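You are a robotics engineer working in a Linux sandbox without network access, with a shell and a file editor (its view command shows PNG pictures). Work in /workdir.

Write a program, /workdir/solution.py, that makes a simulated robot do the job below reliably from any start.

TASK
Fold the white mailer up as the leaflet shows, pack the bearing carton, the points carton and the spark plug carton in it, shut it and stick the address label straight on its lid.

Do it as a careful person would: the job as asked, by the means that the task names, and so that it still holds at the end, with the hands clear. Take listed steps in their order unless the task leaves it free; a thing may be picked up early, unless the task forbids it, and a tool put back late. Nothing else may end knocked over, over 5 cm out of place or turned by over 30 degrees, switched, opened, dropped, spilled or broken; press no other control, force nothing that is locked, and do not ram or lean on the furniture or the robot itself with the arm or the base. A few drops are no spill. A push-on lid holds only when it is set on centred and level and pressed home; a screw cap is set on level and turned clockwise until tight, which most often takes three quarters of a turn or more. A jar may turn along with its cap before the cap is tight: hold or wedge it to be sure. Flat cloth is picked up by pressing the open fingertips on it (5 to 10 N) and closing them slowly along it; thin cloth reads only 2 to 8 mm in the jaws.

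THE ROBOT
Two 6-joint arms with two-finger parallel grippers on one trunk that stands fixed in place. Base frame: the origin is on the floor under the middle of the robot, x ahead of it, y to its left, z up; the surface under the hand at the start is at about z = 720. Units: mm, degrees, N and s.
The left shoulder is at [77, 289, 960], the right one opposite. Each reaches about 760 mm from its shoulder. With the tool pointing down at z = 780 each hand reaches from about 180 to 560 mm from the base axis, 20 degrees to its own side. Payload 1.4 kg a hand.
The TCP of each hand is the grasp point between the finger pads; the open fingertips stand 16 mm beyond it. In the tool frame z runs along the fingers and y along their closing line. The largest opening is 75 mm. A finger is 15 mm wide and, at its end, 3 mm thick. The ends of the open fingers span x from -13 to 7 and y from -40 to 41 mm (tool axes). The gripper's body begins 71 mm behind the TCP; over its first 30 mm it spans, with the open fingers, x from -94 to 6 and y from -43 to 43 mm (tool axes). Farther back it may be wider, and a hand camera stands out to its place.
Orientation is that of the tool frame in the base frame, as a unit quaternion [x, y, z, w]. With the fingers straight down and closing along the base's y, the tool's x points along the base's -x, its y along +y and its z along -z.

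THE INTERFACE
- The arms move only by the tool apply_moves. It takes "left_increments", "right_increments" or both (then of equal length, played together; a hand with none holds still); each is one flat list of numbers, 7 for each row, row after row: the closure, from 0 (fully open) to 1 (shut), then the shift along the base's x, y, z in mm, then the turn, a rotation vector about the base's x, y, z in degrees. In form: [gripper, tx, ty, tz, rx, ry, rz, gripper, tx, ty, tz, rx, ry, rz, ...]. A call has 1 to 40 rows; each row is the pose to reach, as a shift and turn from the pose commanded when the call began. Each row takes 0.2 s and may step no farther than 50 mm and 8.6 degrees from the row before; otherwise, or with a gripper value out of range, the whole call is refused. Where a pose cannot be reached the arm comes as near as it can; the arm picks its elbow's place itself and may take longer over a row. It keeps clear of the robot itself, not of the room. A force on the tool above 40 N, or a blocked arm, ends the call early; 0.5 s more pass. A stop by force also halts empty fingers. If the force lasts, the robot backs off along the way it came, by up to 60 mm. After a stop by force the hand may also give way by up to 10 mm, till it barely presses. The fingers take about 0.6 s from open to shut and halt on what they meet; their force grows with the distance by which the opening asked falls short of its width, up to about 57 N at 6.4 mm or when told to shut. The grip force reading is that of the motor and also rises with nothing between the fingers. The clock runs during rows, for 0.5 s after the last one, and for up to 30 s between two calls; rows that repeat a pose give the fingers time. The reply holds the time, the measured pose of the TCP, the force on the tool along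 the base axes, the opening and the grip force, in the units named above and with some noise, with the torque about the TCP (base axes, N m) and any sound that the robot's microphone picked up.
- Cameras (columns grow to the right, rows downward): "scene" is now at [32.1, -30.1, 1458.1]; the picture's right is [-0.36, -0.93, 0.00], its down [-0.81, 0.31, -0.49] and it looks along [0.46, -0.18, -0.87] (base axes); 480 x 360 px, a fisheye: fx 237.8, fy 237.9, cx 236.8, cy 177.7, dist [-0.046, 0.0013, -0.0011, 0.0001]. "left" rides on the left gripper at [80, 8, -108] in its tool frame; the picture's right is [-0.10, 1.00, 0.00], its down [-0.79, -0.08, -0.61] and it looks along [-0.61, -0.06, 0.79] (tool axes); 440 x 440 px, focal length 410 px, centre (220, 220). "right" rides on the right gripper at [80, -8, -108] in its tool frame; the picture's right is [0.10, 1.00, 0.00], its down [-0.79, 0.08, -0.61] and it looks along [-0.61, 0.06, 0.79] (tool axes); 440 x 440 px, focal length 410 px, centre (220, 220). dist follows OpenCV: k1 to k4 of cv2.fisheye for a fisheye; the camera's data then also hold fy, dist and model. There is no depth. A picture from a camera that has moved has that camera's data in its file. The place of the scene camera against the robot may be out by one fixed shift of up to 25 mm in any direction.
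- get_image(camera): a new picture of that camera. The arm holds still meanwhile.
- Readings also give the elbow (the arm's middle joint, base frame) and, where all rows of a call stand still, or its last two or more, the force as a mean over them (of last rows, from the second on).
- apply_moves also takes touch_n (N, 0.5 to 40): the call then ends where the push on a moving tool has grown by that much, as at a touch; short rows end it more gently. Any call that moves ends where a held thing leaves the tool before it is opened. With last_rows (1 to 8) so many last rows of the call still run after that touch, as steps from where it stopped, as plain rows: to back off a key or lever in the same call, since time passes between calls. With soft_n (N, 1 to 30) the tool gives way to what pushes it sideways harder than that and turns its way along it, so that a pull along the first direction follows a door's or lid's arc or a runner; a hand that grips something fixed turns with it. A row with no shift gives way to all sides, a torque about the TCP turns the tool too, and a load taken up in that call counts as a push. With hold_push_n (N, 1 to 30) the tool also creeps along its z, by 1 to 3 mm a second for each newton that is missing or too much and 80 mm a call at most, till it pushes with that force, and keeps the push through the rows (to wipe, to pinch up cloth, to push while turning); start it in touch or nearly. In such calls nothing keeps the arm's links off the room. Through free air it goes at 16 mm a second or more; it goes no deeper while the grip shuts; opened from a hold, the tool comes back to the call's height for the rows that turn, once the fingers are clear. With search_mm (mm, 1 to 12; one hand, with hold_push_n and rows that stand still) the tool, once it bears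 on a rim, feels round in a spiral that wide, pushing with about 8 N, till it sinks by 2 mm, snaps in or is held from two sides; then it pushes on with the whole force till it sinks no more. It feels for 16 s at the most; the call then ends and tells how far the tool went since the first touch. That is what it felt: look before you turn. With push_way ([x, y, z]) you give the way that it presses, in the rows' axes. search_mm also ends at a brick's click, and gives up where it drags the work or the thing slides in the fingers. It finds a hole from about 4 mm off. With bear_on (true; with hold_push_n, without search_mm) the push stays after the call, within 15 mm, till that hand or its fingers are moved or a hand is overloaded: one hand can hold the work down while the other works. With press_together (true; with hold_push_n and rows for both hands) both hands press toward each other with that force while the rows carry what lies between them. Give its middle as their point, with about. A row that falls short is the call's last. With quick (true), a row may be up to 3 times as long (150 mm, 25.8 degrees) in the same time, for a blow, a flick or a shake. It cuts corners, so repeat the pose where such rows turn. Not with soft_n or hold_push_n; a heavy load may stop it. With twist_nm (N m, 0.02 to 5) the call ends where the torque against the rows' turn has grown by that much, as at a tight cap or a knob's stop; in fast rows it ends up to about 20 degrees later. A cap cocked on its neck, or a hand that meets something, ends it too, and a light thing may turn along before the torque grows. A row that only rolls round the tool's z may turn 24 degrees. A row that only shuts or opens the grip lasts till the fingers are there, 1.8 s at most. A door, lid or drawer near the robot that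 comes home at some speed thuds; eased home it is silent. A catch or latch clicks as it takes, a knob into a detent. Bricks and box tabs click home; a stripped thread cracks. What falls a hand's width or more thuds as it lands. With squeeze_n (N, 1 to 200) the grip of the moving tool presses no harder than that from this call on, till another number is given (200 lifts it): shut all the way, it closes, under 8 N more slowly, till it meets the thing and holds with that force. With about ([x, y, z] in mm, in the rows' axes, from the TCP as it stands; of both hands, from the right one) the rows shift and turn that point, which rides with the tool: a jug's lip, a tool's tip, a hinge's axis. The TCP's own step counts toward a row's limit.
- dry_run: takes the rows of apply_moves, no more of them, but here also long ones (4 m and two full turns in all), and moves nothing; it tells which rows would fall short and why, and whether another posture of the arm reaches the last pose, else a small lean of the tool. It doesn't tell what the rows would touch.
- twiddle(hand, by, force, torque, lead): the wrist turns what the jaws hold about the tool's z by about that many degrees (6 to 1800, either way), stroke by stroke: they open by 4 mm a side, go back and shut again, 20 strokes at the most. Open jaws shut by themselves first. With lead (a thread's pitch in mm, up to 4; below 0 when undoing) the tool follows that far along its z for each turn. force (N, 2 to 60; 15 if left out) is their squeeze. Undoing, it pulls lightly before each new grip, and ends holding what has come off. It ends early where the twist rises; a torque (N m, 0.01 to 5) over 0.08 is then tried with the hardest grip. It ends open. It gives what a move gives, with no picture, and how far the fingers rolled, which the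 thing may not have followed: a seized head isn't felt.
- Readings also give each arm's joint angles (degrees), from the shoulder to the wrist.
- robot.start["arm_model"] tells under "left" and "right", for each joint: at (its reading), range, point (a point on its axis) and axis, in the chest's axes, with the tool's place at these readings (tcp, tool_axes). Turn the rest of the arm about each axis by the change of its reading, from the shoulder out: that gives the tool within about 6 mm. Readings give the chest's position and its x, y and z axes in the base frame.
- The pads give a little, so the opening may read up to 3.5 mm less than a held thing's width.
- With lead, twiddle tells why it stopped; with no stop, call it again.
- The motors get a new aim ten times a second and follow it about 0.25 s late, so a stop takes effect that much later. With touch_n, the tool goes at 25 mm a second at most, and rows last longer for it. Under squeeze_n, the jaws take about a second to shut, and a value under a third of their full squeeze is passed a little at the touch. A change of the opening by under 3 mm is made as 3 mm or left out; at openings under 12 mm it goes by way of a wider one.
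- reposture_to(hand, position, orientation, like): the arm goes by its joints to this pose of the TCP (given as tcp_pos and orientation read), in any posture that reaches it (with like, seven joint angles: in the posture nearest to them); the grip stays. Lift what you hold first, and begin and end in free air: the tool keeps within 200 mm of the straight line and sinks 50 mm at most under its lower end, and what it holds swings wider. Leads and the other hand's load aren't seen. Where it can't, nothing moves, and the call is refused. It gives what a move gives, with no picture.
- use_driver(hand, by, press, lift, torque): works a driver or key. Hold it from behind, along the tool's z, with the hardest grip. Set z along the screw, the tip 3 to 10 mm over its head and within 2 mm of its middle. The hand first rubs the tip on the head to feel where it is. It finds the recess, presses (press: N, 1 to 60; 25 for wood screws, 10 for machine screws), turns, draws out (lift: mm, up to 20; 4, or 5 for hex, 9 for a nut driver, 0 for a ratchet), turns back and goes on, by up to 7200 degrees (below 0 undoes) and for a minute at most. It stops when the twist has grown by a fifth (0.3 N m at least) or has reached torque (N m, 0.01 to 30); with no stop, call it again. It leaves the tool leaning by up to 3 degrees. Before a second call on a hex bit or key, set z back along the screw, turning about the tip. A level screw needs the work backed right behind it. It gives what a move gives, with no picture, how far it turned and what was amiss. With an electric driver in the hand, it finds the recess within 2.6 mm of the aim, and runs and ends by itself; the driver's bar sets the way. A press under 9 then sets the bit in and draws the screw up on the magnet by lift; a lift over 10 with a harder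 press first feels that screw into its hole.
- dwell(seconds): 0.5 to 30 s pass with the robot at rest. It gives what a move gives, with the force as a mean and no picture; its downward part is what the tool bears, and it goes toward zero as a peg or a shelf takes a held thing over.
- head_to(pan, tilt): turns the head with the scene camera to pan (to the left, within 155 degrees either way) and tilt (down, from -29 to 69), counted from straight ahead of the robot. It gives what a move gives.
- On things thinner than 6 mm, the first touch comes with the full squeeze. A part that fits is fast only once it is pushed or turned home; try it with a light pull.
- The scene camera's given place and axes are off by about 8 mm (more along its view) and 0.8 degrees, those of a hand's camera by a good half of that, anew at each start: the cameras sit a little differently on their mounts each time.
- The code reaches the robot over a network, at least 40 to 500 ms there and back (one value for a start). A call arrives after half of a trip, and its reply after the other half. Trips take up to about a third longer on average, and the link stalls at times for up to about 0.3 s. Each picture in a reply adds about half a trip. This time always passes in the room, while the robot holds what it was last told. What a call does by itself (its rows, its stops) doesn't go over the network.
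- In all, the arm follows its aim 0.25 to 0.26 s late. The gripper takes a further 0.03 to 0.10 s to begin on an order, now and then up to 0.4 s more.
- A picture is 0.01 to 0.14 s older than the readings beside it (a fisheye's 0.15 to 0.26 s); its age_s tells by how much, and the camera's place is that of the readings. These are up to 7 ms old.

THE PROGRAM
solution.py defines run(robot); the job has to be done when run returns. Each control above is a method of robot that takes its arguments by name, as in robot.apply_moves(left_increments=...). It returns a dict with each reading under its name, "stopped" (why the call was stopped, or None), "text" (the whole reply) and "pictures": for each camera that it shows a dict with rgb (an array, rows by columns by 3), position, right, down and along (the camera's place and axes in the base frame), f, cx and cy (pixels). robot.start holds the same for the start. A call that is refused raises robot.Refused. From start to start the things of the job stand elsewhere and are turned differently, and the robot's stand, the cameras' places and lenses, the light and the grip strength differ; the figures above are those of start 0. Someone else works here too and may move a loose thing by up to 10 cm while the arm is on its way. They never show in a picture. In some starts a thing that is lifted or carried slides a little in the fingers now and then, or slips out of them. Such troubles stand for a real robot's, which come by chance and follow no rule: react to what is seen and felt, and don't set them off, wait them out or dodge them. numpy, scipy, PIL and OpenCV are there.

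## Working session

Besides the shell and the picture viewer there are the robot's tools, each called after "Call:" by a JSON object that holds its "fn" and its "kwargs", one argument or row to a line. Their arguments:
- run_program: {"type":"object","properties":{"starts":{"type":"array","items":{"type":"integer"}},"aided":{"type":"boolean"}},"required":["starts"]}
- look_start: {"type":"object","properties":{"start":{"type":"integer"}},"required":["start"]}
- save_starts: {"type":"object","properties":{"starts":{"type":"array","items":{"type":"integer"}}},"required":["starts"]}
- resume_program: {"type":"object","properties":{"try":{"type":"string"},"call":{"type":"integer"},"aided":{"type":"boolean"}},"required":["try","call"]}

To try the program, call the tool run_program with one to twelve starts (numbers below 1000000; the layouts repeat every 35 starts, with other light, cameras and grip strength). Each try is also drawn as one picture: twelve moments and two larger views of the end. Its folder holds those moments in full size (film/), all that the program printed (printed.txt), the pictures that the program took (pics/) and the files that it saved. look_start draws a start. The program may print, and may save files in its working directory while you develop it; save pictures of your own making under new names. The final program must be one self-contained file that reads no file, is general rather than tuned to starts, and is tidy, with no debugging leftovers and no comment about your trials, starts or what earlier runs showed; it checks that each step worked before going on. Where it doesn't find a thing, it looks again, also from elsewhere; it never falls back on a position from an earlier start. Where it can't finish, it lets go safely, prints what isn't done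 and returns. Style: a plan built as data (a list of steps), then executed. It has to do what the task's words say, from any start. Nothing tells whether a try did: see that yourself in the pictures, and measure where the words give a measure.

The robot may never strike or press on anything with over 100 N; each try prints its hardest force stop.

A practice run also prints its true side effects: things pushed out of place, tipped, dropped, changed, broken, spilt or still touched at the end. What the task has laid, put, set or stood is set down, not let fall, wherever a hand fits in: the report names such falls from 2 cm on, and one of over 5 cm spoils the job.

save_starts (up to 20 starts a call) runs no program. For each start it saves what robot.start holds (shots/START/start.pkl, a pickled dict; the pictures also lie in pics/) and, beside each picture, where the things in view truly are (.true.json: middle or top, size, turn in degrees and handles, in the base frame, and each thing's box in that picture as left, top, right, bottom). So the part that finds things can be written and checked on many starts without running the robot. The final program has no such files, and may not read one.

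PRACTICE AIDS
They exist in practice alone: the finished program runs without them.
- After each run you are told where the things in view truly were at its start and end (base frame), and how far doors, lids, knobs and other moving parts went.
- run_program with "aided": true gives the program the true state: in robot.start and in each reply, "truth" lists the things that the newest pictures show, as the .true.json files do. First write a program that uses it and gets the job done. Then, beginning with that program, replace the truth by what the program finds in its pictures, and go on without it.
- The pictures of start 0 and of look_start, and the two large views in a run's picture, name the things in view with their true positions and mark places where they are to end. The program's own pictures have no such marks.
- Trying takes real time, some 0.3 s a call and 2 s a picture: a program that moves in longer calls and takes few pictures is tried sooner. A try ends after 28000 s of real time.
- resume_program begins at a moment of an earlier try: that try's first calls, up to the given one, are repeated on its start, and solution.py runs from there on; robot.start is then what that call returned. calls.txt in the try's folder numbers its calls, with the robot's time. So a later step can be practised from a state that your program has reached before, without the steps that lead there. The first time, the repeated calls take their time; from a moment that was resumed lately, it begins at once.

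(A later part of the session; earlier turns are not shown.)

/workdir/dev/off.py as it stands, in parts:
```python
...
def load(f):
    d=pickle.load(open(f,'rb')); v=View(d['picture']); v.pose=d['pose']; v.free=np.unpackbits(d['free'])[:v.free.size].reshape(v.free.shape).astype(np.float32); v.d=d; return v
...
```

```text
truly, at the start (base frame, mm): white mailer middle [410.0, 53.0, 721.0], turned -112.0 degrees; bearing carton middle [385.0, 300.0, 729.0], turned -161.0 degrees; white mailer inside top [413.0, 51.0, 723.0], turned -112.0 degrees; points carton middle [421.0, -348.0, 730.0], turned -92.0 degrees; spark plug carton middle [511.0, 471.0, 732.0], turned 60.0 degrees; address label middle [539.0, -308.0, 795.0], turned -96.0 degrees; white mailer right inner wall middle [334.0, -133.0, 721.0], turned to 0.0 degrees (shut 90.0, open 0.0); white mailer right wall top middle [346.0, -103.0, 721.0], turned to 0.0 degrees (shut 90.0, open 0.0); white mailer right outer wall middle [359.0, -71.0, 721.0], turned to 0.0 degrees (shut 90.0, open 0.0); white mailer right front ear middle [278.0, -31.0, 721.0], turned to -0.0 degrees (shut 90.0, open 0.0); white mailer right back ear middle [446.0, -99.0, 721.0], turned to 0.0 degrees (shut 90.0, open 0.0); white mailer front wall middle [325.0, 87.0, 721.0], turned to 0.0 degrees (shut 90.0, open 0.0); white mailer right lid wing middle [537.0, -122.0, 721.0], turned to 0.0 degrees (shut 90.0, open 0.0); white mailer back wall middle [495.0, 18.0, 721.0], turned to -0.0 degrees (shut 90.0, open 0.0); white mailer lid middle [579.0, -16.0, 721.0], turned to -0.0 degrees (shut 90.0, open 0.0); white mailer left front ear middle [373.0, 205.0, 721.0], turned to -0.0 degrees (shut 90.0, open 0.0)
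truly, at the end (base frame, mm): white mailer middle [410.0, 53.0, 721.0], turned -112.0 degrees; bearing carton middle [385.0, 300.0, 729.0], turned -161.0 degrees; white mailer inside top [413.0, 51.0, 723.0], turned -112.0 degrees; points carton middle [421.0, -348.0, 730.0], turned -92.0 degrees; spark plug carton middle [511.0, 471.0, 732.0], turned 60.0 degrees; address label middle [539.0, -308.0, 795.0], turned -96.0 degrees; white mailer right inner wall middle [334.0, -133.0, 721.0], turned to 0.0 degrees (shut 90.0, open 0.0); white mailer right wall top middle [346.0, -103.0, 721.0], turned to 0.0 degrees (shut 90.0, open 0.0); white mailer right outer wall middle [359.0, -71.0, 721.0], turned to 0.0 degrees (shut 90.0, open 0.0); white mailer right front ear middle [278.0, -31.0, 721.0], turned to -0.0 degrees (shut 90.0, open 0.0); white mailer right back ear middle [446.0, -99.0, 721.0], turned to 0.0 degrees (shut 90.0, open 0.0); white mailer front wall middle [325.0, 87.0, 721.0], turned to 0.0 degrees (shut 90.0, open 0.0); white mailer right lid wing middle [537.0, -122.0, 721.0], turned to 0.0 degrees (shut 90.0, open 0.0); white mailer back wall middle [495.0, 18.0, 721.0], turned to -0.0 degrees (shut 90.0, open 0.0); white mailer lid middle [579.0, -16.0, 721.0], turned to -0.0 degrees (shut 90.0, open 0.0); white mailer left front ear middle [373.0, 205.0, 721.0], turned to -0.0 degrees (shut 90.0, open 0.0)
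truly, parts that move: white mailer right inner wall turns from 90 (shut) to 0 (open) degrees: 0 at the start, 0 to 0 on the way, 0 at the end; white mailer right wall top turns from 90 (shut) to 0 (open) degrees: 0 at the start, 0 to 0 on the way, 0 at the end; white mailer right outer wall turns from 90 (shut) to 0 (open) degrees: 0 at the start, 0 to 0 on the way, 0 at the end; white mailer right front ear turns from 90 (shut) to 0 (open) degrees: -0 at the start, -0 to -0 on the way, -0 at the end; white mailer right back ear turns from 90 (shut) to 0 (open) degrees: 0 at the start, 0 to 0 on the way, 0 at the end; white mailer front wall turns from 90 (shut) to 0 (open) degrees: 0 at the start, 0 to 0 on the way, 0 at the end; white mailer right lid wing turns from 90 (shut) to 0 (open) degrees: 0 at the start, 0 to 0 on the way, 0 at the end; white mailer back wall turns from 90 (shut) to 0 (open) degrees: -0 at the start, -0 to -0 on the way, -0 at the end
Trouble as I tried to find the things: -0.0013333333333331865 is not a number from 0 to 1.
GAVE UP find the things
Traceback (most recent call last):
  File "solution.py", line 2505, in run
    go(robot)
    ~~^^^^^^^
  File "solution.py", line 2449, in go
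    return play(robot,first,last if count is None else first+count-1,source)
  File "solution.py", line 2424, in play
    if not ok: print('GAVE UP',step.title); show(job,'failed','scene','left','right'); return job
                                            ~~~~^^^^^^^^^^^^^^^^^^^^^^^^^^^^^^^^^^^^^
  File "solution.py", line 2347, in show
    print(f'[{job.rig.robot.n}]',label,*[where(job,a) for a in job.arms if a.tip[2,3]<915 or abs(a.tip[1,3])<400],'|',angles(job))
                                         ~~~~~^^^^^^^
  File "solution.py", line 2342, in where
    def where(job,arm): return '%s %s F%s w%.0f'%(arm.name[0],apply(inv(job.frame),arm.tip[:3,3]),rotate(inv(job.frame),arm.force),arm.opening)
                                                                    ~~~^^^^^^^^^^^
  File "solution.py", line 90, in inv
    I[:3, :3] = T[:3, :3].T
                ~^^^^^^^^
TypeError: 'NoneType' object is not subscriptable

start 10: the program ran to its end; ended at 720 s after 368 calls; force stops 1, the hardest at 40 N; side effects: pk mailer front is still touched; picture: runs/097_start10/film.png
truly, at the start (base frame, mm): white mailer middle [393.0, 84.0, 721.0], turned -98.0 degrees; bearing carton middle [230.0, 126.0, 729.0], turned 79.0 degrees; white mailer inside top [397.0, 84.0, 723.0], turned -98.0 degrees; points carton middle [468.0, -229.0, 730.0], turned 122.0 degrees; spark plug carton middle [269.0, 331.0, 732.0], turned -75.0 degrees; address label middle [367.0, -410.0, 795.0], turned -101.0 degrees; white mailer right inner wall middle [366.0, -115.0, 721.0], turned to 0.0 degrees (shut 90.0, open 0.0); white mailer right wall top middle [370.0, -82.0, 721.0], turned to 0.0 degrees (shut 90.0, open 0.0); white mailer right outer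 wall middle [375.0, -49.0, 721.0], turned to 0.0 degrees (shut 90.0, open 0.0); white mailer right front ear middle [286.0, -30.0, 721.0], turned to -0.0 degrees (shut 90.0, open 0.0); white mailer right back ear middle [466.0, -54.0, 721.0], turned to 0.0 degrees (shut 90.0, open 0.0); white mailer left front ear middle [319.0, 222.0, 721.0], turned to -0.0 degrees (shut 90.0, open 0.0); white mailer front wall middle [302.0, 96.0, 721.0], turned to 0.0 degrees (shut 90.0, open 0.0); label feeder middle [404.0, -417.0, 757.0], turned -101.0 degrees; white mailer left outer wall middle [410.0, 217.0, 721.0], turned to 0.0 degrees (shut 90.0, open 0.0); white mailer left wall top middle [415.0, 251.0, 721.0], turned to 0.0 degrees (shut 90.0, open 0.0)
truly, at the end (base frame, mm): white mailer middle [411.0, 45.0, 722.0], turned -89.0 degrees; points carton middle [527.0, -323.0, 730.0], turned 109.0 degrees; address label middle [367.0, -410.0, 795.0], turned -101.0 degrees; white mailer front wall middle [319.0, 44.0, 722.0], turned to 0.6 degrees (shut 90.0, open 0.0); white mailer left front ear middle [319.0, 171.0, 722.0], turned to 0.0 degrees (shut 90.0, open 0.0); white mailer left outer wall middle [409.0, 179.0, 722.0], turned to 0.0 degrees (shut 90.0, open 0.0); white mailer right front ear middle [322.0, -84.0, 722.0], turned to 0.0 degrees (shut 90.0, open 0.0); white mailer left inner wall middle [409.0, 244.0, 732.0], turned to 20.3 degrees (shut 90.0, open 0.0); white mailer back wall middle [503.0, 46.0, 722.0], turned to -0.0 degrees (shut 90.0, open 0.0); white mailer right outer wall middle [412.0, -89.0, 722.0], turned to 0.1 degrees (shut 90.0, open 0.0); white mailer right wall top middle [413.0, -123.0, 722.0], turned to -0.2 degrees (shut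 90.0, open 0.0); white mailer right back ear middle [503.0, -82.0, 722.0], turned to 0.0 degrees (shut 90.0, open 0.0); white mailer right inner wall middle [413.0, -155.0, 732.0], turned to 20.2 degrees (shut 90.0, open 0.0); label feeder middle [404.0, -417.0, 757.0], turned -101.0 degrees; white mailer lid middle [593.0, 47.0, 722.0], turned to 0.0 degrees (shut 90.0, open 0.0); white mailer left lid wing middle [593.0, 161.0, 722.0], turned to 0.0 degrees (shut 90.0, open 0.0)
truly, parts that move: white mailer right inner wall turns from 90 (shut) to 0 (open) degrees: 0 at the start, 0 to 42.2 on the way, 20.2 at the end; white mailer right wall top turns from 90 (shut) to 0 (open) degrees: 0 at the start, -0.3 to 0.4 on the way, -0.2 at the end; white mailer right outer wall turns from 90 (shut) to 0 (open) degrees: 0 at the start, 0 to 0.2 on the way, 0.1 at the end; white mailer right front ear turns from 90 (shut) to 0 (open) degrees: -0 at the start, -0 to -0 on the way, 0 at the end; white mailer right back ear turns from 90 (shut) to 0 (open) degrees: 0 at the start, 0 to 0 on the way, 0 at the end; white mailer left front ear turns from 90 (shut) to 0 (open) degrees: -0 at the start, -0 to -0 on the way, 0 at the end; white mailer front wall turns from 90 (shut) to 0 (open) degrees: 0 at the start, 0 to 0.8 on the way, 0.6 at the end; white mailer left outer wall turns from 90 (shut) to 0 (open) degrees: 0 at the start, 0 to 0 on the way, 0 at the end
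Trouble as I tried to lift the front wall's edge: a move was cut short: stopped in row 1 (left hand): the force on the tool passed its limit at 40 N (the readings are from after the stop); the command
GAVE UP lift the front wall's edge

start 12: the program ran to its end; ended at 216 s after 143 calls; force stops 0; side effects: none; picture: runs/097_start12/film.png
truly, at the start (base frame, mm): white mailer middle [473.0, -91.0, 721.0], turned 2.0 degrees; bearing carton middle [568.0, 318.0, 729.0], turned -37.0 degrees; white mailer inside top [473.0, -87.0, 723.0], turned 2.0 degrees; points carton middle [318.0, -317.0, 730.0], turned -130.0 degrees; spark plug carton middle [324.0, 230.0, 732.0], turned 87.0 degrees; address label middle [517.0, -296.0, 795.0], turned -76.0 degrees; white mailer left front ear middle [350.0, -187.0, 721.0], turned to -0.0 degrees (shut 90.0, open 0.0); white mailer left lid wing middle [351.0, 87.0, 721.0], turned to 0.0 degrees (shut 90.0, open 0.0); white mailer left back ear middle [342.0, -6.0, 721.0], turned to 0.0 degrees (shut 90.0, open 0.0); white mailer left outer wall middle [339.0, -97.0, 721.0], turned to 0.0 degrees (shut 90.0, open 0.0); white mailer left wall top middle [306.0, -98.0, 721.0], turned to 0.0 degrees (shut 90.0, open 0.0); white mailer left inner wall middle [272.0, -100.0, 721.0], turned to 0.0 degrees (shut 90.0, open 0.0); white mailer front wall middle [477.0, -183.0, 721.0], turned to 0.0 degrees (shut 90.0, open 0.0); white mailer lid middle [466.0, 91.0, 721.0], turned to -0.0 degrees (shut 90.0, open 0.0); white mailer back wall middle [469.0, 1.0, 721.0], turned to -0.0 degrees (shut 90.0, open 0.0); white mailer tuck flap middle [462.0, 178.0, 721.0], turned to -0.0 degrees (shut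 90.0, open 0.0)
truly, at the end (base frame, mm): white mailer middle [473.0, -91.0, 721.0], turned 2.0 degrees; bearing carton middle [451.0, 376.0, 729.0], turned -70.0 degrees; white mailer inside top [473.0, -87.0, 723.0], turned 2.0 degrees; points carton middle [318.0, -317.0, 730.0], turned -130.0 degrees; spark plug carton middle [338.0, 270.0, 732.0], turned 115.0 degrees; address label middle [517.0, -296.0, 795.0], turned -76.0 degrees; white mailer tuck flap middle [462.0, 178.0, 721.0], turned to -0.0 degrees (shut 90.0, open 0.0); white mailer left lid wing middle [351.0, 87.0, 721.0], turned to 0.0 degrees (shut 90.0, open 0.0); white mailer lid middle [466.0, 91.0, 721.0], turned to -0.0 degrees (shut 90.0, open 0.0); white mailer right lid wing middle [580.0, 97.0, 721.0], turned to 0.0 degrees (shut 90.0, open 0.0); white mailer left front ear middle [350.0, -187.0, 721.0], turned to -0.0 degrees (shut 90.0, open 0.0); white mailer left back ear middle [342.0, -6.0, 721.0], turned to 0.0 degrees (shut 90.0, open 0.0); label feeder middle [554.0, -287.0, 757.0], turned -76.0 degrees; white mailer back wall middle [469.0, 1.0, 721.0], turned to -0.0 degrees (shut 90.0, open 0.0)
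truly, parts that move: white mailer left front ear turns from 90 (shut) to 0 (open) degrees: -0 at the start, -0 to -0 on the way, -0 at the end; white mailer left lid wing turns from 90 (shut) to 0 (open) degrees: 0 at the start, 0 to 0 on the way, 0 at the end; white mailer left back ear turns from 90 (shut) to 0 (open) degrees: 0 at the start, 0 to 0 on the way, 0 at the end; white mailer left outer wall turns from 90 (shut) to 0 (open) degrees: 0 at the start, 0 to 0 on the way, 0 at the end; white mailer left wall top turns from 90 (shut) to 0 (open) degrees: 0 at the start, 0 to 0 on the way, 0 at the end; white mailer left inner wall turns from 90 (shut) to 0 (open) degrees: 0 at the start, 0 to 0 on the way, 0 at the end; white mailer front wall turns from 90 (shut) to 0 (open) degrees: 0 at the start, 0 to 0 on the way, 0 at the end; white mailer lid turns from 90 (shut) to 0 (open) degrees: -0 at the start, -0 to -0 on the way, -0 at the end
Trouble as I tried to lay the mailer ready: the spark plug carton isn't in the fingers.
GAVE UP lay the mailer ready

start 13: the program ran to its end; ended at 928 s after 429 calls; force stops 0; side effects: pk mailer is still touched; pk mailer front is still touched; pk mailer back is still touched; picture: runs/097_start13/film.png
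truly, at the start (base frame, mm): white mailer middle [366.0, 39.0, 721.0], turned -25.0 degrees; bearing carton middle [466.0, 377.0, 729.0], turned -12.0 degrees; white mailer inside top [367.0, 42.0, 723.0], turned -25.0 degrees; points carton middle [291.0, -287.0, 730.0], turned 92.0 degrees; spark plug carton middle [283.0, 360.0, 732.0], turned 71.0 degrees; address label middle [421.0, -384.0, 795.0], turned -119.0 degrees; white mailer right front ear middle [442.0, -98.0, 721.0], turned to -0.0 degrees (shut 90.0, open 0.0); white mailer front wall middle [326.0, -44.0, 721.0], turned to 0.0 degrees (shut 90.0, open 0.0); white mailer left back ear middle [289.0, 175.0, 721.0], turned to 0.0 degrees (shut 90.0, open 0.0); white mailer right outer wall middle [487.0, -18.0, 721.0], turned to 0.0 degrees (shut 90.0, open 0.0); white mailer right wall top middle [517.0, -33.0, 721.0], turned to 0.0 degrees (shut 90.0, open 0.0); white mailer left lid wing middle [340.0, 254.0, 721.0], turned to 0.0 degrees (shut 90.0, open 0.0); white mailer left outer wall middle [244.0, 96.0, 721.0], turned to -0.0 degrees (shut 90.0, open 0.0); white mailer left wall top middle [214.0, 111.0, 721.0], turned to 0.0 degrees (shut 90.0, open 0.0); white mailer right inner wall middle [547.0, -47.0, 721.0], turned to 0.0 degrees (shut 90.0, open 0.0); white mailer left inner wall middle [184.0, 125.0, 721.0], turned to -0.0 degrees (shut 90.0, open 0.0)
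truly, at the end (base frame, mm): white mailer middle [415.0, 145.0, 721.0], turned -73.0 degrees; bearing carton middle [461.0, 428.0, 729.0], turned 21.0 degrees; white mailer inside top [419.0, 147.0, 723.0], turned -73.0 degrees; spark plug carton middle [363.0, 466.0, 732.0], turned 41.0 degrees; address label middle [421.0, -384.0, 795.0], turned -119.0 degrees; white mailer front wall middle [348.0, 124.0, 750.0], turned to 73.0 degrees (shut 90.0, open 0.0); white mailer right back ear middle [540.0, 51.0, 722.0], turned to 0.0 degrees (shut 90.0, open 0.0); white mailer back wall middle [503.0, 173.0, 721.0], turned to -0.0 degrees (shut 90.0, open 0.0); white mailer right outer wall middle [455.0, 17.0, 722.0], turned to 0.6 degrees (shut 90.0, open 0.0); white mailer left front ear middle [310.0, 246.0, 749.0], turned to 0.0 degrees (shut 90.0, open 0.0); white mailer left outer wall middle [375.0, 273.0, 722.0], turned to 0.6 degrees (shut 90.0, open 0.0); white mailer right front ear middle [386.0, 3.0, 749.0], turned to 0.0 degrees (shut 90.0, open 0.0); white mailer right inner wall middle [475.0, -45.0, 731.0], turned to 17.9 degrees (shut 90.0, open 0.0); white mailer right lid wing middle [624.0, 91.0, 722.0], turned to 0.0 degrees (shut 90.0, open 0.0); white mailer lid middle [589.0, 200.0, 722.0], turned to 0.2 degrees (shut 90.0, open 0.0); white mailer left wall top middle [365.0, 306.0, 722.0], turned to -0.2 degrees (shut 90.0, open 0.0)
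truly, parts that move: white mailer right front ear turns from 90 (shut) to 0 (open) degrees: -0 at the start, -0 to -0 on the way, 0 at the end; white mailer front wall turns from 90 (shut) to 0 (open) degrees: 0 at the start, 0 to 73.9 on the way, 73 at the end; white mailer left back ear turns from 90 (shut) to 0 (open) degrees: 0 at the start, 0 to 0.1 on the way, 0.1 at the end; white mailer right outer wall turns from 90 (shut) to 0 (open) degrees: 0 at the start, 0 to 1.2 on the way, 0.6 at the end; white mailer right wall top turns from 90 (shut) to 0 (open) degrees: 0 at the start, -1.2 to 0.8 on the way, -1.1 at the end; white mailer left lid wing turns from 90 (shut) to 0 (open) degrees: 0 at the start, 0 to 0.1 on the way, 0.1 at the end; white mailer left outer wall turns from 90 (shut) to 0 (open) degrees: -0 at the start, -0 to 1.3 on the way, 0.6 at the end; white mailer left wall top turns from 90 (shut) to 0 (open) degrees: 0 at the start, -0.3 to 0.4 on the way, -0.2 at the end
Trouble as I tried to fold the front wall up: a pose is out of reach: row 1 (row 1: the arm would meet the other arm; short by 17.0 mm and 3.0 degrees).
GAVE UP fold the front wall up

start 15: the program ran to its end; ended at 1281 s after 702 calls; force stops 0; side effects: pk mailer is still touched; pk mailer left side is still touched; pk mailer left inner is still touched; pk mailer left roll is still touched; picture: runs/097_start15/film.png
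truly, at the start (base frame, mm): white mailer middle [412.0, 12.0, 721.0], turned -93.0 degrees; bearing carton middle [687.0, 134.0, 729.0], turned 5.0 degrees; white mailer inside top [416.0, 12.0, 723.0], turned -93.0 degrees; points carton middle [349.0, -274.0, 730.0], turned 176.0 degrees; spark plug carton middle [585.0, 192.0, 732.0], turned 161.0 degrees; address label middle [531.0, -385.0, 795.0], turned -126.0 degrees; white mailer right front ear middle [315.0, -110.0, 721.0], turned to -0.0 degrees (shut 90.0, open 0.0); white mailer right wall top middle [403.0, -156.0, 721.0], turned to 0.0 degrees (shut 90.0, open 0.0); white mailer right inner wall middle [401.0, -189.0, 721.0], turned to 0.0 degrees (shut 90.0, open 0.0); white mailer right outer wall middle [405.0, -122.0, 721.0], turned to 0.0 degrees (shut 90.0, open 0.0); white mailer front wall middle [321.0, 17.0, 721.0], turned to 0.0 degrees (shut 90.0, open 0.0); white mailer right back ear middle [496.0, -120.0, 721.0], turned to 0.0 degrees (shut 90.0, open 0.0); white mailer left inner wall middle [423.0, 213.0, 721.0], turned to 0.0 degrees (shut 90.0, open 0.0); white mailer back wall middle [504.0, 7.0, 721.0], turned to -0.0 degrees (shut 90.0, open 0.0); white mailer left wall top middle [422.0, 179.0, 721.0], turned to 0.0 degrees (shut 90.0, open 0.0); white mailer left front ear middle [329.0, 144.0, 721.0], turned to -0.0 degrees (shut 90.0, open 0.0)
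truly, at the end (base frame, mm): white mailer middle [416.0, 9.0, 721.0], turned -90.0 degrees; white mailer inside top [420.0, 9.0, 723.0], turned -90.0 degrees; points carton middle [421.0, -342.0, 730.0], turned -110.0 degrees; white mailer left outer wall middle [416.0, 112.0, 752.0], turned to 90.5 degrees (shut 90.0, open 0.0); white mailer left wall top middle [416.0, 108.0, 784.0], turned to 70.2 degrees (shut 90.0, open 0.0); white mailer left front ear middle [378.0, 108.0, 754.0], turned to 91.5 degrees (shut 90.0, open 0.0); white mailer front wall middle [351.0, 9.0, 752.0], turned to 83.1 degrees (shut 90.0, open 0.0); white mailer back wall middle [478.0, 9.0, 752.0], turned to 88.6 degrees (shut 90.0, open 0.0); white mailer right outer wall middle [415.0, -125.0, 722.0], turned to 0.0 degrees (shut 90.0, open 0.0); white mailer right front ear middle [350.0, -118.0, 750.0], turned to -1.1 degrees (shut 90.0, open 0.0); white mailer left lid wing middle [480.0, 124.0, 844.0], turned to -0.6 degrees (shut 90.0, open 0.0); white mailer right back ear middle [485.0, -117.0, 751.0], turned to -15.5 degrees (shut 90.0, open 0.0); white mailer lid middle [479.0, 9.0, 842.0], turned to 0.8 degrees (shut 90.0, open 0.0); white mailer right lid wing middle [479.0, -106.0, 844.0], turned to 0.0 degrees (shut 90.0, open 0.0); white mailer right inner wall middle [415.0, -190.0, 732.0], turned to 20.0 degrees (shut 90.0, open 0.0); white mailer tuck flap middle [480.0, 9.0, 929.0], turned to 0.1 degrees (shut 90.0, open 0.0)
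truly, parts that move: white mailer right front ear turns from 90 (shut) to 0 (open) degrees: -0 at the start, -3.4 to -0 on the way, -1.1 at the end; white mailer right wall top turns from 90 (shut) to 0 (open) degrees: 0 at the start, -0.2 to 0.9 on the way, -0.2 at the end; white mailer right inner wall turns from 90 (shut) to 0 (open) degrees: 0 at the start, 0 to 41.6 on the way, 20 at the end; white mailer right outer wall turns from 90 (shut) to 0 (open) degrees: 0 at the start, 0 to 1.2 on the way, 0 at the end; white mailer front wall turns from 90 (shut) to 0 (open) degrees: 0 at the start, 0 to 136.2 on the way, 83.1 at the end; white mailer right back ear turns from 90 (shut) to 0 (open) degrees: 0 at the start, -31.7 to 0.1 on the way, -15.5 at the end; white mailer left inner wall turns from 90 (shut) to 0 (open) degrees: 0 at the start, 0 to 107.3 on the way, 101.6 at the end; white mailer back wall turns from 90 (shut) to 0 (open) degrees: -0 at the start, -0.8 to 148.8 on the way, 88.6 at the end
Trouble as I tried to roll the left wall over: the side wall's tabs don't click.
GAVE UP roll the left wall over

start 16: the program ran to its end; ended at 510 s after 271 calls; force stops 1, the hardest at 40 N; side effects: pk mailer left side is still touched; picture: runs/097_start16/film.png
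truly, at the start (base frame, mm): white mailer middle [413.0, 143.0, 721.0], turned 155.0 degrees; bearing carton middle [421.0, 309.0, 729.0], turned 161.0 degrees; white mailer inside top [411.0, 139.0, 723.0], turned 155.0 degrees; points carton middle [481.0, -197.0, 730.0], turned 162.0 degrees; spark plug carton middle [661.0, 353.0, 732.0], turned -44.0 degrees; address label middle [607.0, -332.0, 795.0], turned -119.0 degrees; white mailer right outer wall middle [291.0, 199.0, 721.0], turned to -0.0 degrees (shut 90.0, open 0.0); white mailer right front ear middle [336.0, 279.0, 721.0], turned to -0.0 degrees (shut 90.0, open 0.0); white mailer right wall top middle [261.0, 214.0, 721.0], turned to -0.0 degrees (shut 90.0, open 0.0); white mailer right inner wall middle [230.0, 228.0, 721.0], turned to -0.0 degrees (shut 90.0, open 0.0); white mailer tuck flap middle [299.0, -101.0, 721.0], turned to -0.0 degrees (shut 90.0, open 0.0); white mailer lid middle [336.0, -23.0, 721.0], turned to -0.0 degrees (shut 90.0, open 0.0); white mailer front wall middle [452.0, 226.0, 721.0], turned to 0.0 degrees (shut 90.0, open 0.0); white mailer right back ear middle [259.0, 114.0, 721.0], turned to 0.0 degrees (shut 90.0, open 0.0); white mailer right lid wing middle [231.0, 25.0, 721.0], turned to 0.0 degrees (shut 90.0, open 0.0); white mailer back wall middle [374.0, 59.0, 721.0], turned to -0.0 degrees (shut 90.0, open 0.0)
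truly, at the end (base frame, mm): white mailer middle [385.0, 57.0, 722.0], turned -116.0 degrees; bearing carton middle [443.0, 356.0, 729.0], turned -161.0 degrees; white mailer inside top [388.0, 55.0, 723.0], turned -116.0 degrees; points carton middle [420.0, -322.0, 730.0], turned 89.0 degrees; white mailer left outer wall middle [443.0, 177.0, 721.0], turned to -0.0 degrees (shut 90.0, open 0.0); white mailer left wall top middle [458.0, 207.0, 722.0], turned to 0.1 degrees (shut 90.0, open 0.0); white mailer right back ear middle [410.0, -98.0, 722.0], turned to 0.0 degrees (shut 90.0, open 0.0); white mailer right lid wing middle [500.0, -127.0, 722.0], turned to -0.0 degrees (shut 90.0, open 0.0); white mailer left inner wall middle [473.0, 237.0, 722.0], turned to 0.0 degrees (shut 90.0, open 0.0); white mailer left back ear middle [522.0, 131.0, 722.0], turned to 0.0 degrees (shut 90.0, open 0.0); white mailer left front ear middle [359.0, 211.0, 722.0], turned to 0.0 degrees (shut 90.0, open 0.0); white mailer back wall middle [467.0, 16.0, 722.0], turned to -0.0 degrees (shut 90.0, open 0.0); white mailer lid middle [549.0, -23.0, 722.0], turned to 0.0 degrees (shut 90.0, open 0.0); white mailer right outer wall middle [326.0, -64.0, 722.0], turned to 0.0 degrees (shut 90.0, open 0.0); white mailer right wall top middle [311.0, -94.0, 722.0], turned to -0.0 degrees (shut 90.0, open 0.0); white mailer right inner wall middle [297.0, -124.0, 722.0], turned to 0.0 degrees (shut 90.0, open 0.0)
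truly, parts that move: white mailer right outer wall turns from 90 (shut) to 0 (open) degrees: -0 at the start, -0 to -0 on the way, 0 at the end; white mailer right front ear turns from 90 (shut) to 0 (open) degrees: -0 at the start, -0 to -0 on the way, 0 at the end; white mailer right wall top turns from 90 (shut) to 0 (open) degrees: -0 at the start, -0 to -0 on the way, -0 at the end; white mailer right inner wall turns from 90 (shut) to 0 (open) degrees: -0 at the start, -0 to -0 on the way, 0 at the end; white mailer tuck flap turns from 90 (shut) to 0 (open) degrees: -0 at the start, -0 to -0 on the way, 0 at the end; white mailer lid turns from 90 (shut) to 0 (open) degrees: -0 at the start, -0 to -0 on the way, 0 at the end; white mailer front wall turns from 90 (shut) to 0 (open) degrees: 0 at the start, 0 to 0.1 on the way, 0 at the end; white mailer right back ear turns from 90 (shut) to 0 (open) degrees: 0 at the start, 0 to 0.1 on the way, 0 at the end
Trouble as I tried to lay the mailer ready: a move was cut short: stopped in row 2 (right hand): the force on the tool passed its limit at 40 N (the readings are from after the stop); the commanded po
GAVE UP lay the mailer ready

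start 22: the program ran to its end; ended at 56 s after 29 calls; force stops 0; side effects: none; picture: runs/097_start22/film.png
truly, at the start (base frame, mm): white mailer middle [511.0, 171.0, 721.0], turned -155.0 degrees; bearing carton middle [509.0, 510.0, 729.0], turned -103.0 degrees; white mailer inside top [512.0, 167.0, 723.0], turned -155.0 degrees; points carton middle [377.0, -37.0, 730.0], turned 72.0 degrees; spark plug carton middle [412.0, 362.0, 732.0], turned -145.0 degrees; address label middle [526.0, -206.0, 795.0], turned -95.0 degrees; white mailer front wall middle [472.0, 254.0, 721.0], turned to 0.0 degrees (shut 90.0, open 0.0); white mailer right front ear middle [357.0, 200.0, 721.0], turned to -0.0 degrees (shut 90.0, open 0.0); white mailer left front ear middle [588.0, 307.0, 721.0], turned to -0.0 degrees (shut 90.0, open 0.0); white mailer right outer wall middle [389.0, 115.0, 721.0], turned to 0.0 degrees (shut 90.0, open 0.0); white mailer right wall top middle [358.0, 101.0, 721.0], turned to 0.0 degrees (shut 90.0, open 0.0); white mailer right inner wall middle [328.0, 87.0, 721.0], turned to 0.0 degrees (shut 90.0, open 0.0); white mailer left outer wall middle [632.0, 227.0, 721.0], turned to 0.0 degrees (shut 90.0, open 0.0); label feeder middle [564.0, -209.0, 757.0], turned -95.0 degrees; white mailer left wall top middle [663.0, 242.0, 721.0], turned to 0.0 degrees (shut 90.0, open 0.0); white mailer back wall middle [549.0, 87.0, 721.0], turned to -0.0 degrees (shut 90.0, open 0.0)
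truly, at the end (base frame, mm): white mailer middle [511.0, 171.0, 721.0], turned -155.0 degrees; bearing carton middle [509.0, 510.0, 729.0], turned -103.0 degrees; white mailer inside top [512.0, 167.0, 723.0], turned -155.0 degrees; points carton middle [377.0, -37.0, 730.0], turned 72.0 degrees; spark plug carton middle [412.0, 362.0, 732.0], turned -145.0 degrees; address label middle [526.0, -206.0, 795.0], turned -95.0 degrees; white mailer right front ear middle [357.0, 200.0, 721.0], turned to -0.0 degrees (shut 90.0, open 0.0); white mailer front wall middle [472.0, 254.0, 721.0], turned to 0.0 degrees (shut 90.0, open 0.0)
truly, parts that move: white mailer front wall turns from 90 (shut) to 0 (open) degrees: 0 at the start, 0 to 0 on the way, 0 at the end; white mailer right front ear turns from 90 (shut) to 0 (open) degrees: -0 at the start, -0 to -0 on the way, -0 at the end; white mailer left front ear turns from 90 (shut) to 0 (open) degrees: -0 at the start, -0 to -0 on the way, -0 at the end; white mailer right outer wall turns from 90 (shut) to 0 (open) degrees: 0 at the start, 0 to 0 on the way, 0 at the end; white mailer right wall top turns from 90 (shut) to 0 (open) degrees: 0 at the start, 0 to 0 on the way, 0 at the end; white mailer right inner wall turns from 90 (shut) to 0 (open) degrees: 0 at the start, 0 to 0 on the way, 0 at the end; white mailer left outer wall turns from 90 (shut) to 0 (open) degrees: 0 at the start, 0 to 0 on the way, 0 at the end; white mailer left wall top turns from 90 (shut) to 0 (open) degrees: 0 at the start, 0 to 0 on the way, 0 at the end
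Trouble as I tried to find the things: the label isn't found.
GAVE UP find the things
```

```bash
cd /workdir; sed -n 93,330p src/c_see.py
```

```text
def edge_points(polygon, step=4.0):
    """Points along a counter-clockwise outline in the plane z = 0, and the outward normals there."""
    corners = np.c_[polygon, np.zeros(len(polygon))]
    runs = np.roll(corners, -1, 0) - corners
    counts = (np.linalg.norm(runs, axis=1) / step).astype(int)
    shares = np.concatenate([(np.arange(count) + 0.5) / count for count in counts if count])
    corners, runs = np.repeat(corners, counts, 0), np.repeat(runs, counts, 0)
    return corners + shares[:, None] * runs, unit(np.cross(runs, UP))


def placed_edges(poses, points, normals):
    """Edge points, their normals and their tangents, each taken to the base frame by its pose."""
    turned = lambda vectors: (poses[..., :3, :3] @ vectors[..., None])[..., 0]
    return turned(points) + poses[..., :3, 3], turned(normals), turned(np.cross(UP, normals))


def seen_edges(view, points, normals, tangents):
    """The pixels of edge points, and the way outward across the edge there."""
    uv = view.project(points)
    across, along = (unit(view.project(points + way) - uv + 1e-9) for way in (normals, tangents))
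    return uv, unit(across - along * (across * along).sum(1, keepdims=True) + 1e-9)


def outline(view, faces, step=4.0):
    """The edge points that lie on the faces' common outline in a view: their faces' numbers, the points, their normals."""
    edges = [edge_points(polygon, step) for _, polygon in faces]
    numbers = np.repeat(np.arange(len(faces)), [len(points) for points, _ in edges])
    points, normals = (np.vstack(part) for part in zip(*edges))
    uv, across = seen_edges(view, *placed_edges(np.array([T for T, _ in faces])[numbers], points, normals))
    mask = view.cover(faces, 3)
    outside = np.all([map_coordinates(mask, 3 * (uv + d * across).T[::-1] + 1, order=0, cval=1) == 0 for d in (0.6, 1.8, 3)], 0)
    return numbers[outside], points[outside], normals[outside]


def seek(view, parts, frame, reach, yaws, step):
    """Tries a grid of shifts and turns of frame for the one at which outlines stand out best.

    Each part is an image and a function that gives, for a frame, faces that are bright in it.
    """
    pixels = step * view.focal[0] / np.linalg.norm(frame[:3, 3] - view.pose[:3, 3])
    parts = [(blur(image, 0.7 * pixels), faces_at) for image, faces_at in parts]
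    line = np.arange(-int(reach / step), int(reach / step) + 1) * step
    shifts, best = np.array([(x, y, 0) for x in line for y in line]), (-np.inf, frame)
    for yaw in yaws:
        scores = np.zeros(len(shifts))
        for image, faces_at in parts:
            faces = faces_at(frame @ rz(yaw))
            numbers, points, normals = outline(view, faces, 2 * step)
            edges = placed_edges(np.array([T for T, _ in faces])[numbers], points, normals)
            uv, across = view.project(edges[0] + shifts[:, None]), 1.3 * pixels * seen_edges(view, *edges)[1]
            fall = (sample(image, uv - across) - sample(image, uv + across)) * sample(view.free, uv + across)
            scores += fall.sum(1) / max(len(points), 1)
        if scores.max() > best[0]:
            best = scores.max(), shift(*shifts[scores.argmax()]) @ frame @ rz(yaw)
    return best[1]


def find_edges(view, image, edges, reach):
    """Seeks, across each edge, the steepest outward fall of image: which are found, where, and the way across."""
    uv, across = seen_edges(view, *edges)
    offsets = np.arange(-reach - 1, reach + 1.01, 0.25)
    line = uv[:, None] + across[:, None] * offsets[:, None]
    profile = sample(image, line)
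    fall = profile[:, :-8] - profile[:, 8:]
    best = fall.argmax(1)
    found = (fall.max(1) > 0.15) & (sample(view.free, line).min(1) > 0.99) & (best > 0) & (best < fall.shape[1] - 1)
    return found, uv + across * offsets[4:-4][best][:, None], across


def fit_shape(view, image, faces_at, x, spread, reaches):
    """Fits the parameters x of faces_at(x), which may move by about spread, to the outline in an image.

    Gives the parameters, the information on them and the share of the visible outline that fits.
    """
    prior, spread = np.array(x, float), np.array(spread, float)
    for reach in reaches:
        numbers, points, normals = outline(view, faces_at(x))
        edges_at = lambda x: placed_edges(np.array([T for T, _ in faces_at(x)])[numbers], points, normals)
        found, seen, across = find_edges(view, image, edges_at(x), reach)
        if found.sum() < 12:
            return prior, np.zeros((len(x), len(x))), 0.0
        misses = lambda x: ((view.project(edges_at(x)[0][found]) - seen[found]) * across[found]).sum(1)
        slope = (np.array([misses(x + d) for d in np.eye(len(x)) * 0.01]) - misses(x)).T / 0.01
        for _ in range(3):
            miss = misses(x)
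            weight = 1 / (1 + (miss / (0.25 * reach)) ** 2)
            information = slope.T @ (weight[:, None] * slope)
            x = x - np.linalg.solve(information + np.diag(spread ** -2), slope.T @ (weight * miss) + (x - prior) / spread ** 2)
    uv, across = seen_edges(view, *edges_at(x))
    visible = np.minimum(*(sample(view.free, uv + d * across) for d in (-reach - 1, reach + 1))) > 0.99
    return x, information, (np.abs(misses(x)) < 0.5 * reach).sum() / max(visible.sum(), 1)


def fit_place(view, image, faces_at, frame, rise=0.01):
    """Fits the place and turn of a level thing, and its height by about rise: its frame, and the share that fits."""
    frame_of = lambda x: shift(*x[:3]) @ frame @ rz(x[3])
    x, _, share = fit_shape(view, image, lambda x: faces_at(frame_of(x)), np.zeros(4), (20, 20, rise, 10),
                            (3, 2, 2) if view.fisheye else (10, 7, 5, 3, 3))
    return frame_of(x), share


# ---------------------------------------------------------------- finding things

BLANK = mirrored([
    (0, -111.5), (4, -112.3), (7.2, -114.5), (9.3, -118), (10, -122.3), (99.5, -122.3), (100, -120.5), (133, -118),
    (157.6, -104.1), (157.6, -68), (153.7, -64.3), (153.7, -63.3), (165, -63.3), (165, -59), (230.3, -56), (230.3, -44),
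    (233, -43), (233, -22), (230.3, -21), (230.3, 21), (233, 22), (233, 43), (230.3, 44), (230.3, 56), (165, 59.2),
    (165, 63.3), (153.7, 63.3), (153.7, 64.3), (157.6, 68), (157.6, 104.3), (133, 118.7), (101, 120.8), (100, 122.4),
    (97, 123.5), (101, 126.7), (109, 130.6), (115.3, 135.3), (121.7, 141.5), (133.6, 157), (144.2, 176), (144.2, 217.7),
    (94, 235.2), (93.5, 242.5), (87.8, 242.5), (87.8, 277), (86.3, 283.5), (82, 290), (76, 294.8), (68, 297.3), (0, 297.3)])
LABEL, FEEDER = (90, 60), (118, 120, 75)


def blank_faces(frame):
    return [(frame @ shift(z=CARD), BLANK)]


def label_faces(frame):
    """The label's frame lies at its middle; x runs from its free end into the feeder."""
    return [(frame, rectangle(*LABEL))]


def feeder_faces(frame):
    return cuboid(frame @ shift(37.5, 0, -FEEDER[2]), FEEDER)


def find_blank(view):
    """The flat blank's frame from a scene picture, and the share of its outline that is seen there."""
    plan = view.plan(np.clip(4 * view.card - 1, 0, 1))
    half, best = 66, (-np.inf,)
    for yaw in range(-180, 180, 4):
        inside = np.zeros((2 * half + 1,) * 2, np.float32)
        corners = np.array(BLANK) @ rz(yaw)[:2, :2].T / PITCH + half
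        cv2.fillPoly(inside, [np.round(corners * 8).astype(np.int32)], 1.0, shift=3)
        score, place = peak(cv2.filter2D(plan, -1, blur(inside, 0.8) - blur(inside, 3), borderType=cv2.BORDER_CONSTANT))
        best = max(best, (score, *place[:2], yaw))
    return fit_place(view, view.card, blank_faces, on_table(*best[1:]))


def match_blank(view, frame, search):
    """Where the blank seems to lie for this view's camera pose: its frame, the information on it, the share seen."""
    pivot = view.pose[:3, 3] + view.pose[:3, 2] * (TABLE - view.pose[2, 3]) / min(view.pose[2, 2], -0.5)
    pivot, rest = shift(*pivot), shift(*-pivot) @ frame
    pivot = seek(view, [(np.clip(3 * view.card - 0.5, 0, 1), lambda T: blank_faces(T @ rest))], pivot, search,
                 np.arange(-int(search / 7.5), int(search / 7.5) + 1) * 1.5, 3.0)
    x, _, _ = fit_shape(view, view.card, lambda x: blank_faces(pivot @ nudge(x) @ rest), np.zeros(6), (50, 50, 30, 8, 8, 8),
                        (4, 3, 3, 2, 2) if view.fisheye else (14, 10, 7, 5, 3, 2, 2))
    frame = pivot @ nudge(x) @ rest
    _, information, share = fit_shape(view, view.card, lambda x: blank_faces(frame @ nudge(x)), np.zeros(6), np.ones(6), (2,))
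    return frame, information, share


def find_table(view):
    """The cells of the map that belong to the table."""
    bare = grown(view.plan(view.foreign < 0.45) > 0.5, -3)
    _, labels, sizes, _ = cv2.connectedComponentsWithStats(bare.astype(np.uint8))
    parts = [k for k in range(1, len(sizes)) if sizes[k, 4] > 600 and 150 < GRID[labels == k][:, 0].mean() < 850]
    hull = cv2.convexHull(np.argwhere(np.isin(labels, parts))[:, ::-1].astype(np.int32))
    return grown(cv2.fillConvexPoly(np.zeros(bare.shape, np.uint8), hull, 1), 3)


class Carton:
    """One of the things to pack: its size, the test of its colour, its place in the mailer, and how it is held for that."""

    def __init__(self, name, size, colour, slot, dip, ahead):
        self.name, self.size, self.colour, self.slot = name, size, colour, slot
        self.frame = None           # its x runs along the faces that are gripped for packing
        self.packing_grasp = self.grasp(dip, ahead)

    def grasp(self, dip, ahead, turn=0, roll=180):
        """The fingertips' pose in the carton's frame, a share of its length ahead of its middle, and its width there."""
        length, width = np.roll(self.size[:2], turn // 90)
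        return rz(turn) @ shift(ahead * length, 0, self.size[2] / 2 - 1) @ heading(0, dip, roll), width

    def like_turns(self):
        """The turns that leave the carton's shape as it is."""
        return range(0, 360, 90 if self.size[0] == self.size[1] else 180)

    def faces(self, frame):
        return cuboid(frame, self.size)

    def coloured(self, view, where):
        """How much of this carton's colour shows at its best place among some cells of the map, and that place."""
        colour = self.colour(view) * view.free * (view.light > 0.2)
        return peak(blur(view.plan(colour, self.size[2]), 2.5) * where)

    def find(self, view, where):
        """The carton's frame on the table, or None."""
        score, place = self.coloured(view, where)
        if score < 0.12:
            return None
        frame = seek(view, [(view.foreign, self.faces)], on_table(*place[:2], 0), 30, range(0, 180, 10), 2.5)
        frame, share = fit_place(view, view.foreign, self.faces, frame)
        #@ self.note=score,share
        return frame if share > 0.5 else None


def is_blue(view):
    return view.blue - view.red > 1.05


def is_red(view):
    return view.red > 0.27


def is_yellow(view):
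    return (view.blue < -0.3) & (view.red < 0.15)


def list_cartons():
    return [Carton("bearing carton", (52, 52, 18), is_blue, (-22, 28), 48, -0.1),
            Carton("points carton", (40, 60, 20), is_red, (-22, -26), 65, 0.18),
            Carton("spark plug carton", (88, 24, 24), is_yellow, (41, 2), 58, 0)]


def find_label(view, where):
    """The frame of the label on its feeder, or None."""
    grey = (view.blue - view.red > 0.4) * view.free
    white, dark = (view.plan(grey * shade, FEEDER[2]) * where for shade in (view.light > 1.5, view.light < 1.2))
    score, place = peak((blur(white, 4) - blur(white, 14)) * blur(dark, 10))
    #@ NOTE[:]=score,
    if score < 0.08:
        return None
    light = np.minimum(view.light / 2.2, 1)
    frame = seek(view, [(light, label_faces), (view.foreign, feeder_faces)], shift(*place[:2], TABLE + FEEDER[2]), 24,
                 range(-90, 91, 6), 3.0)
    frame, share = fit_place(view, light, label_faces, frame)
    #@ NOTE[:]=score,share
    return frame if share > (0.5 if view.fisheye else 0.75) else None


def mailer_faces(frame, angles):
    poses = {name: frame @ folded(name, angles) for name in PANELS}
    return [(poses[name] @ shift(z=z), PANELS[name][3]) for name in PANELS for z in (0, CARD)]
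```

```bash
cd /workdir; python3 - <<'E'
import pickle,cv2,glob,numpy as np
ims=[]
for s in (7,22):
    f=sorted(glob.glob(f'/workdir/runs/097_start{s}/v_*scene.pkl'))[0]
    d=pickle.load(open(f,'rb')); ims.append(cv2.resize(d['picture']['rgb'][...,::-1],None,fx=1.6,fy=1.6,interpolation=cv2.INTER_CUBIC))
cv2.imwrite('/workdir/v/a.png',np.hstack(ims))
E
```

```text
(no output)
```

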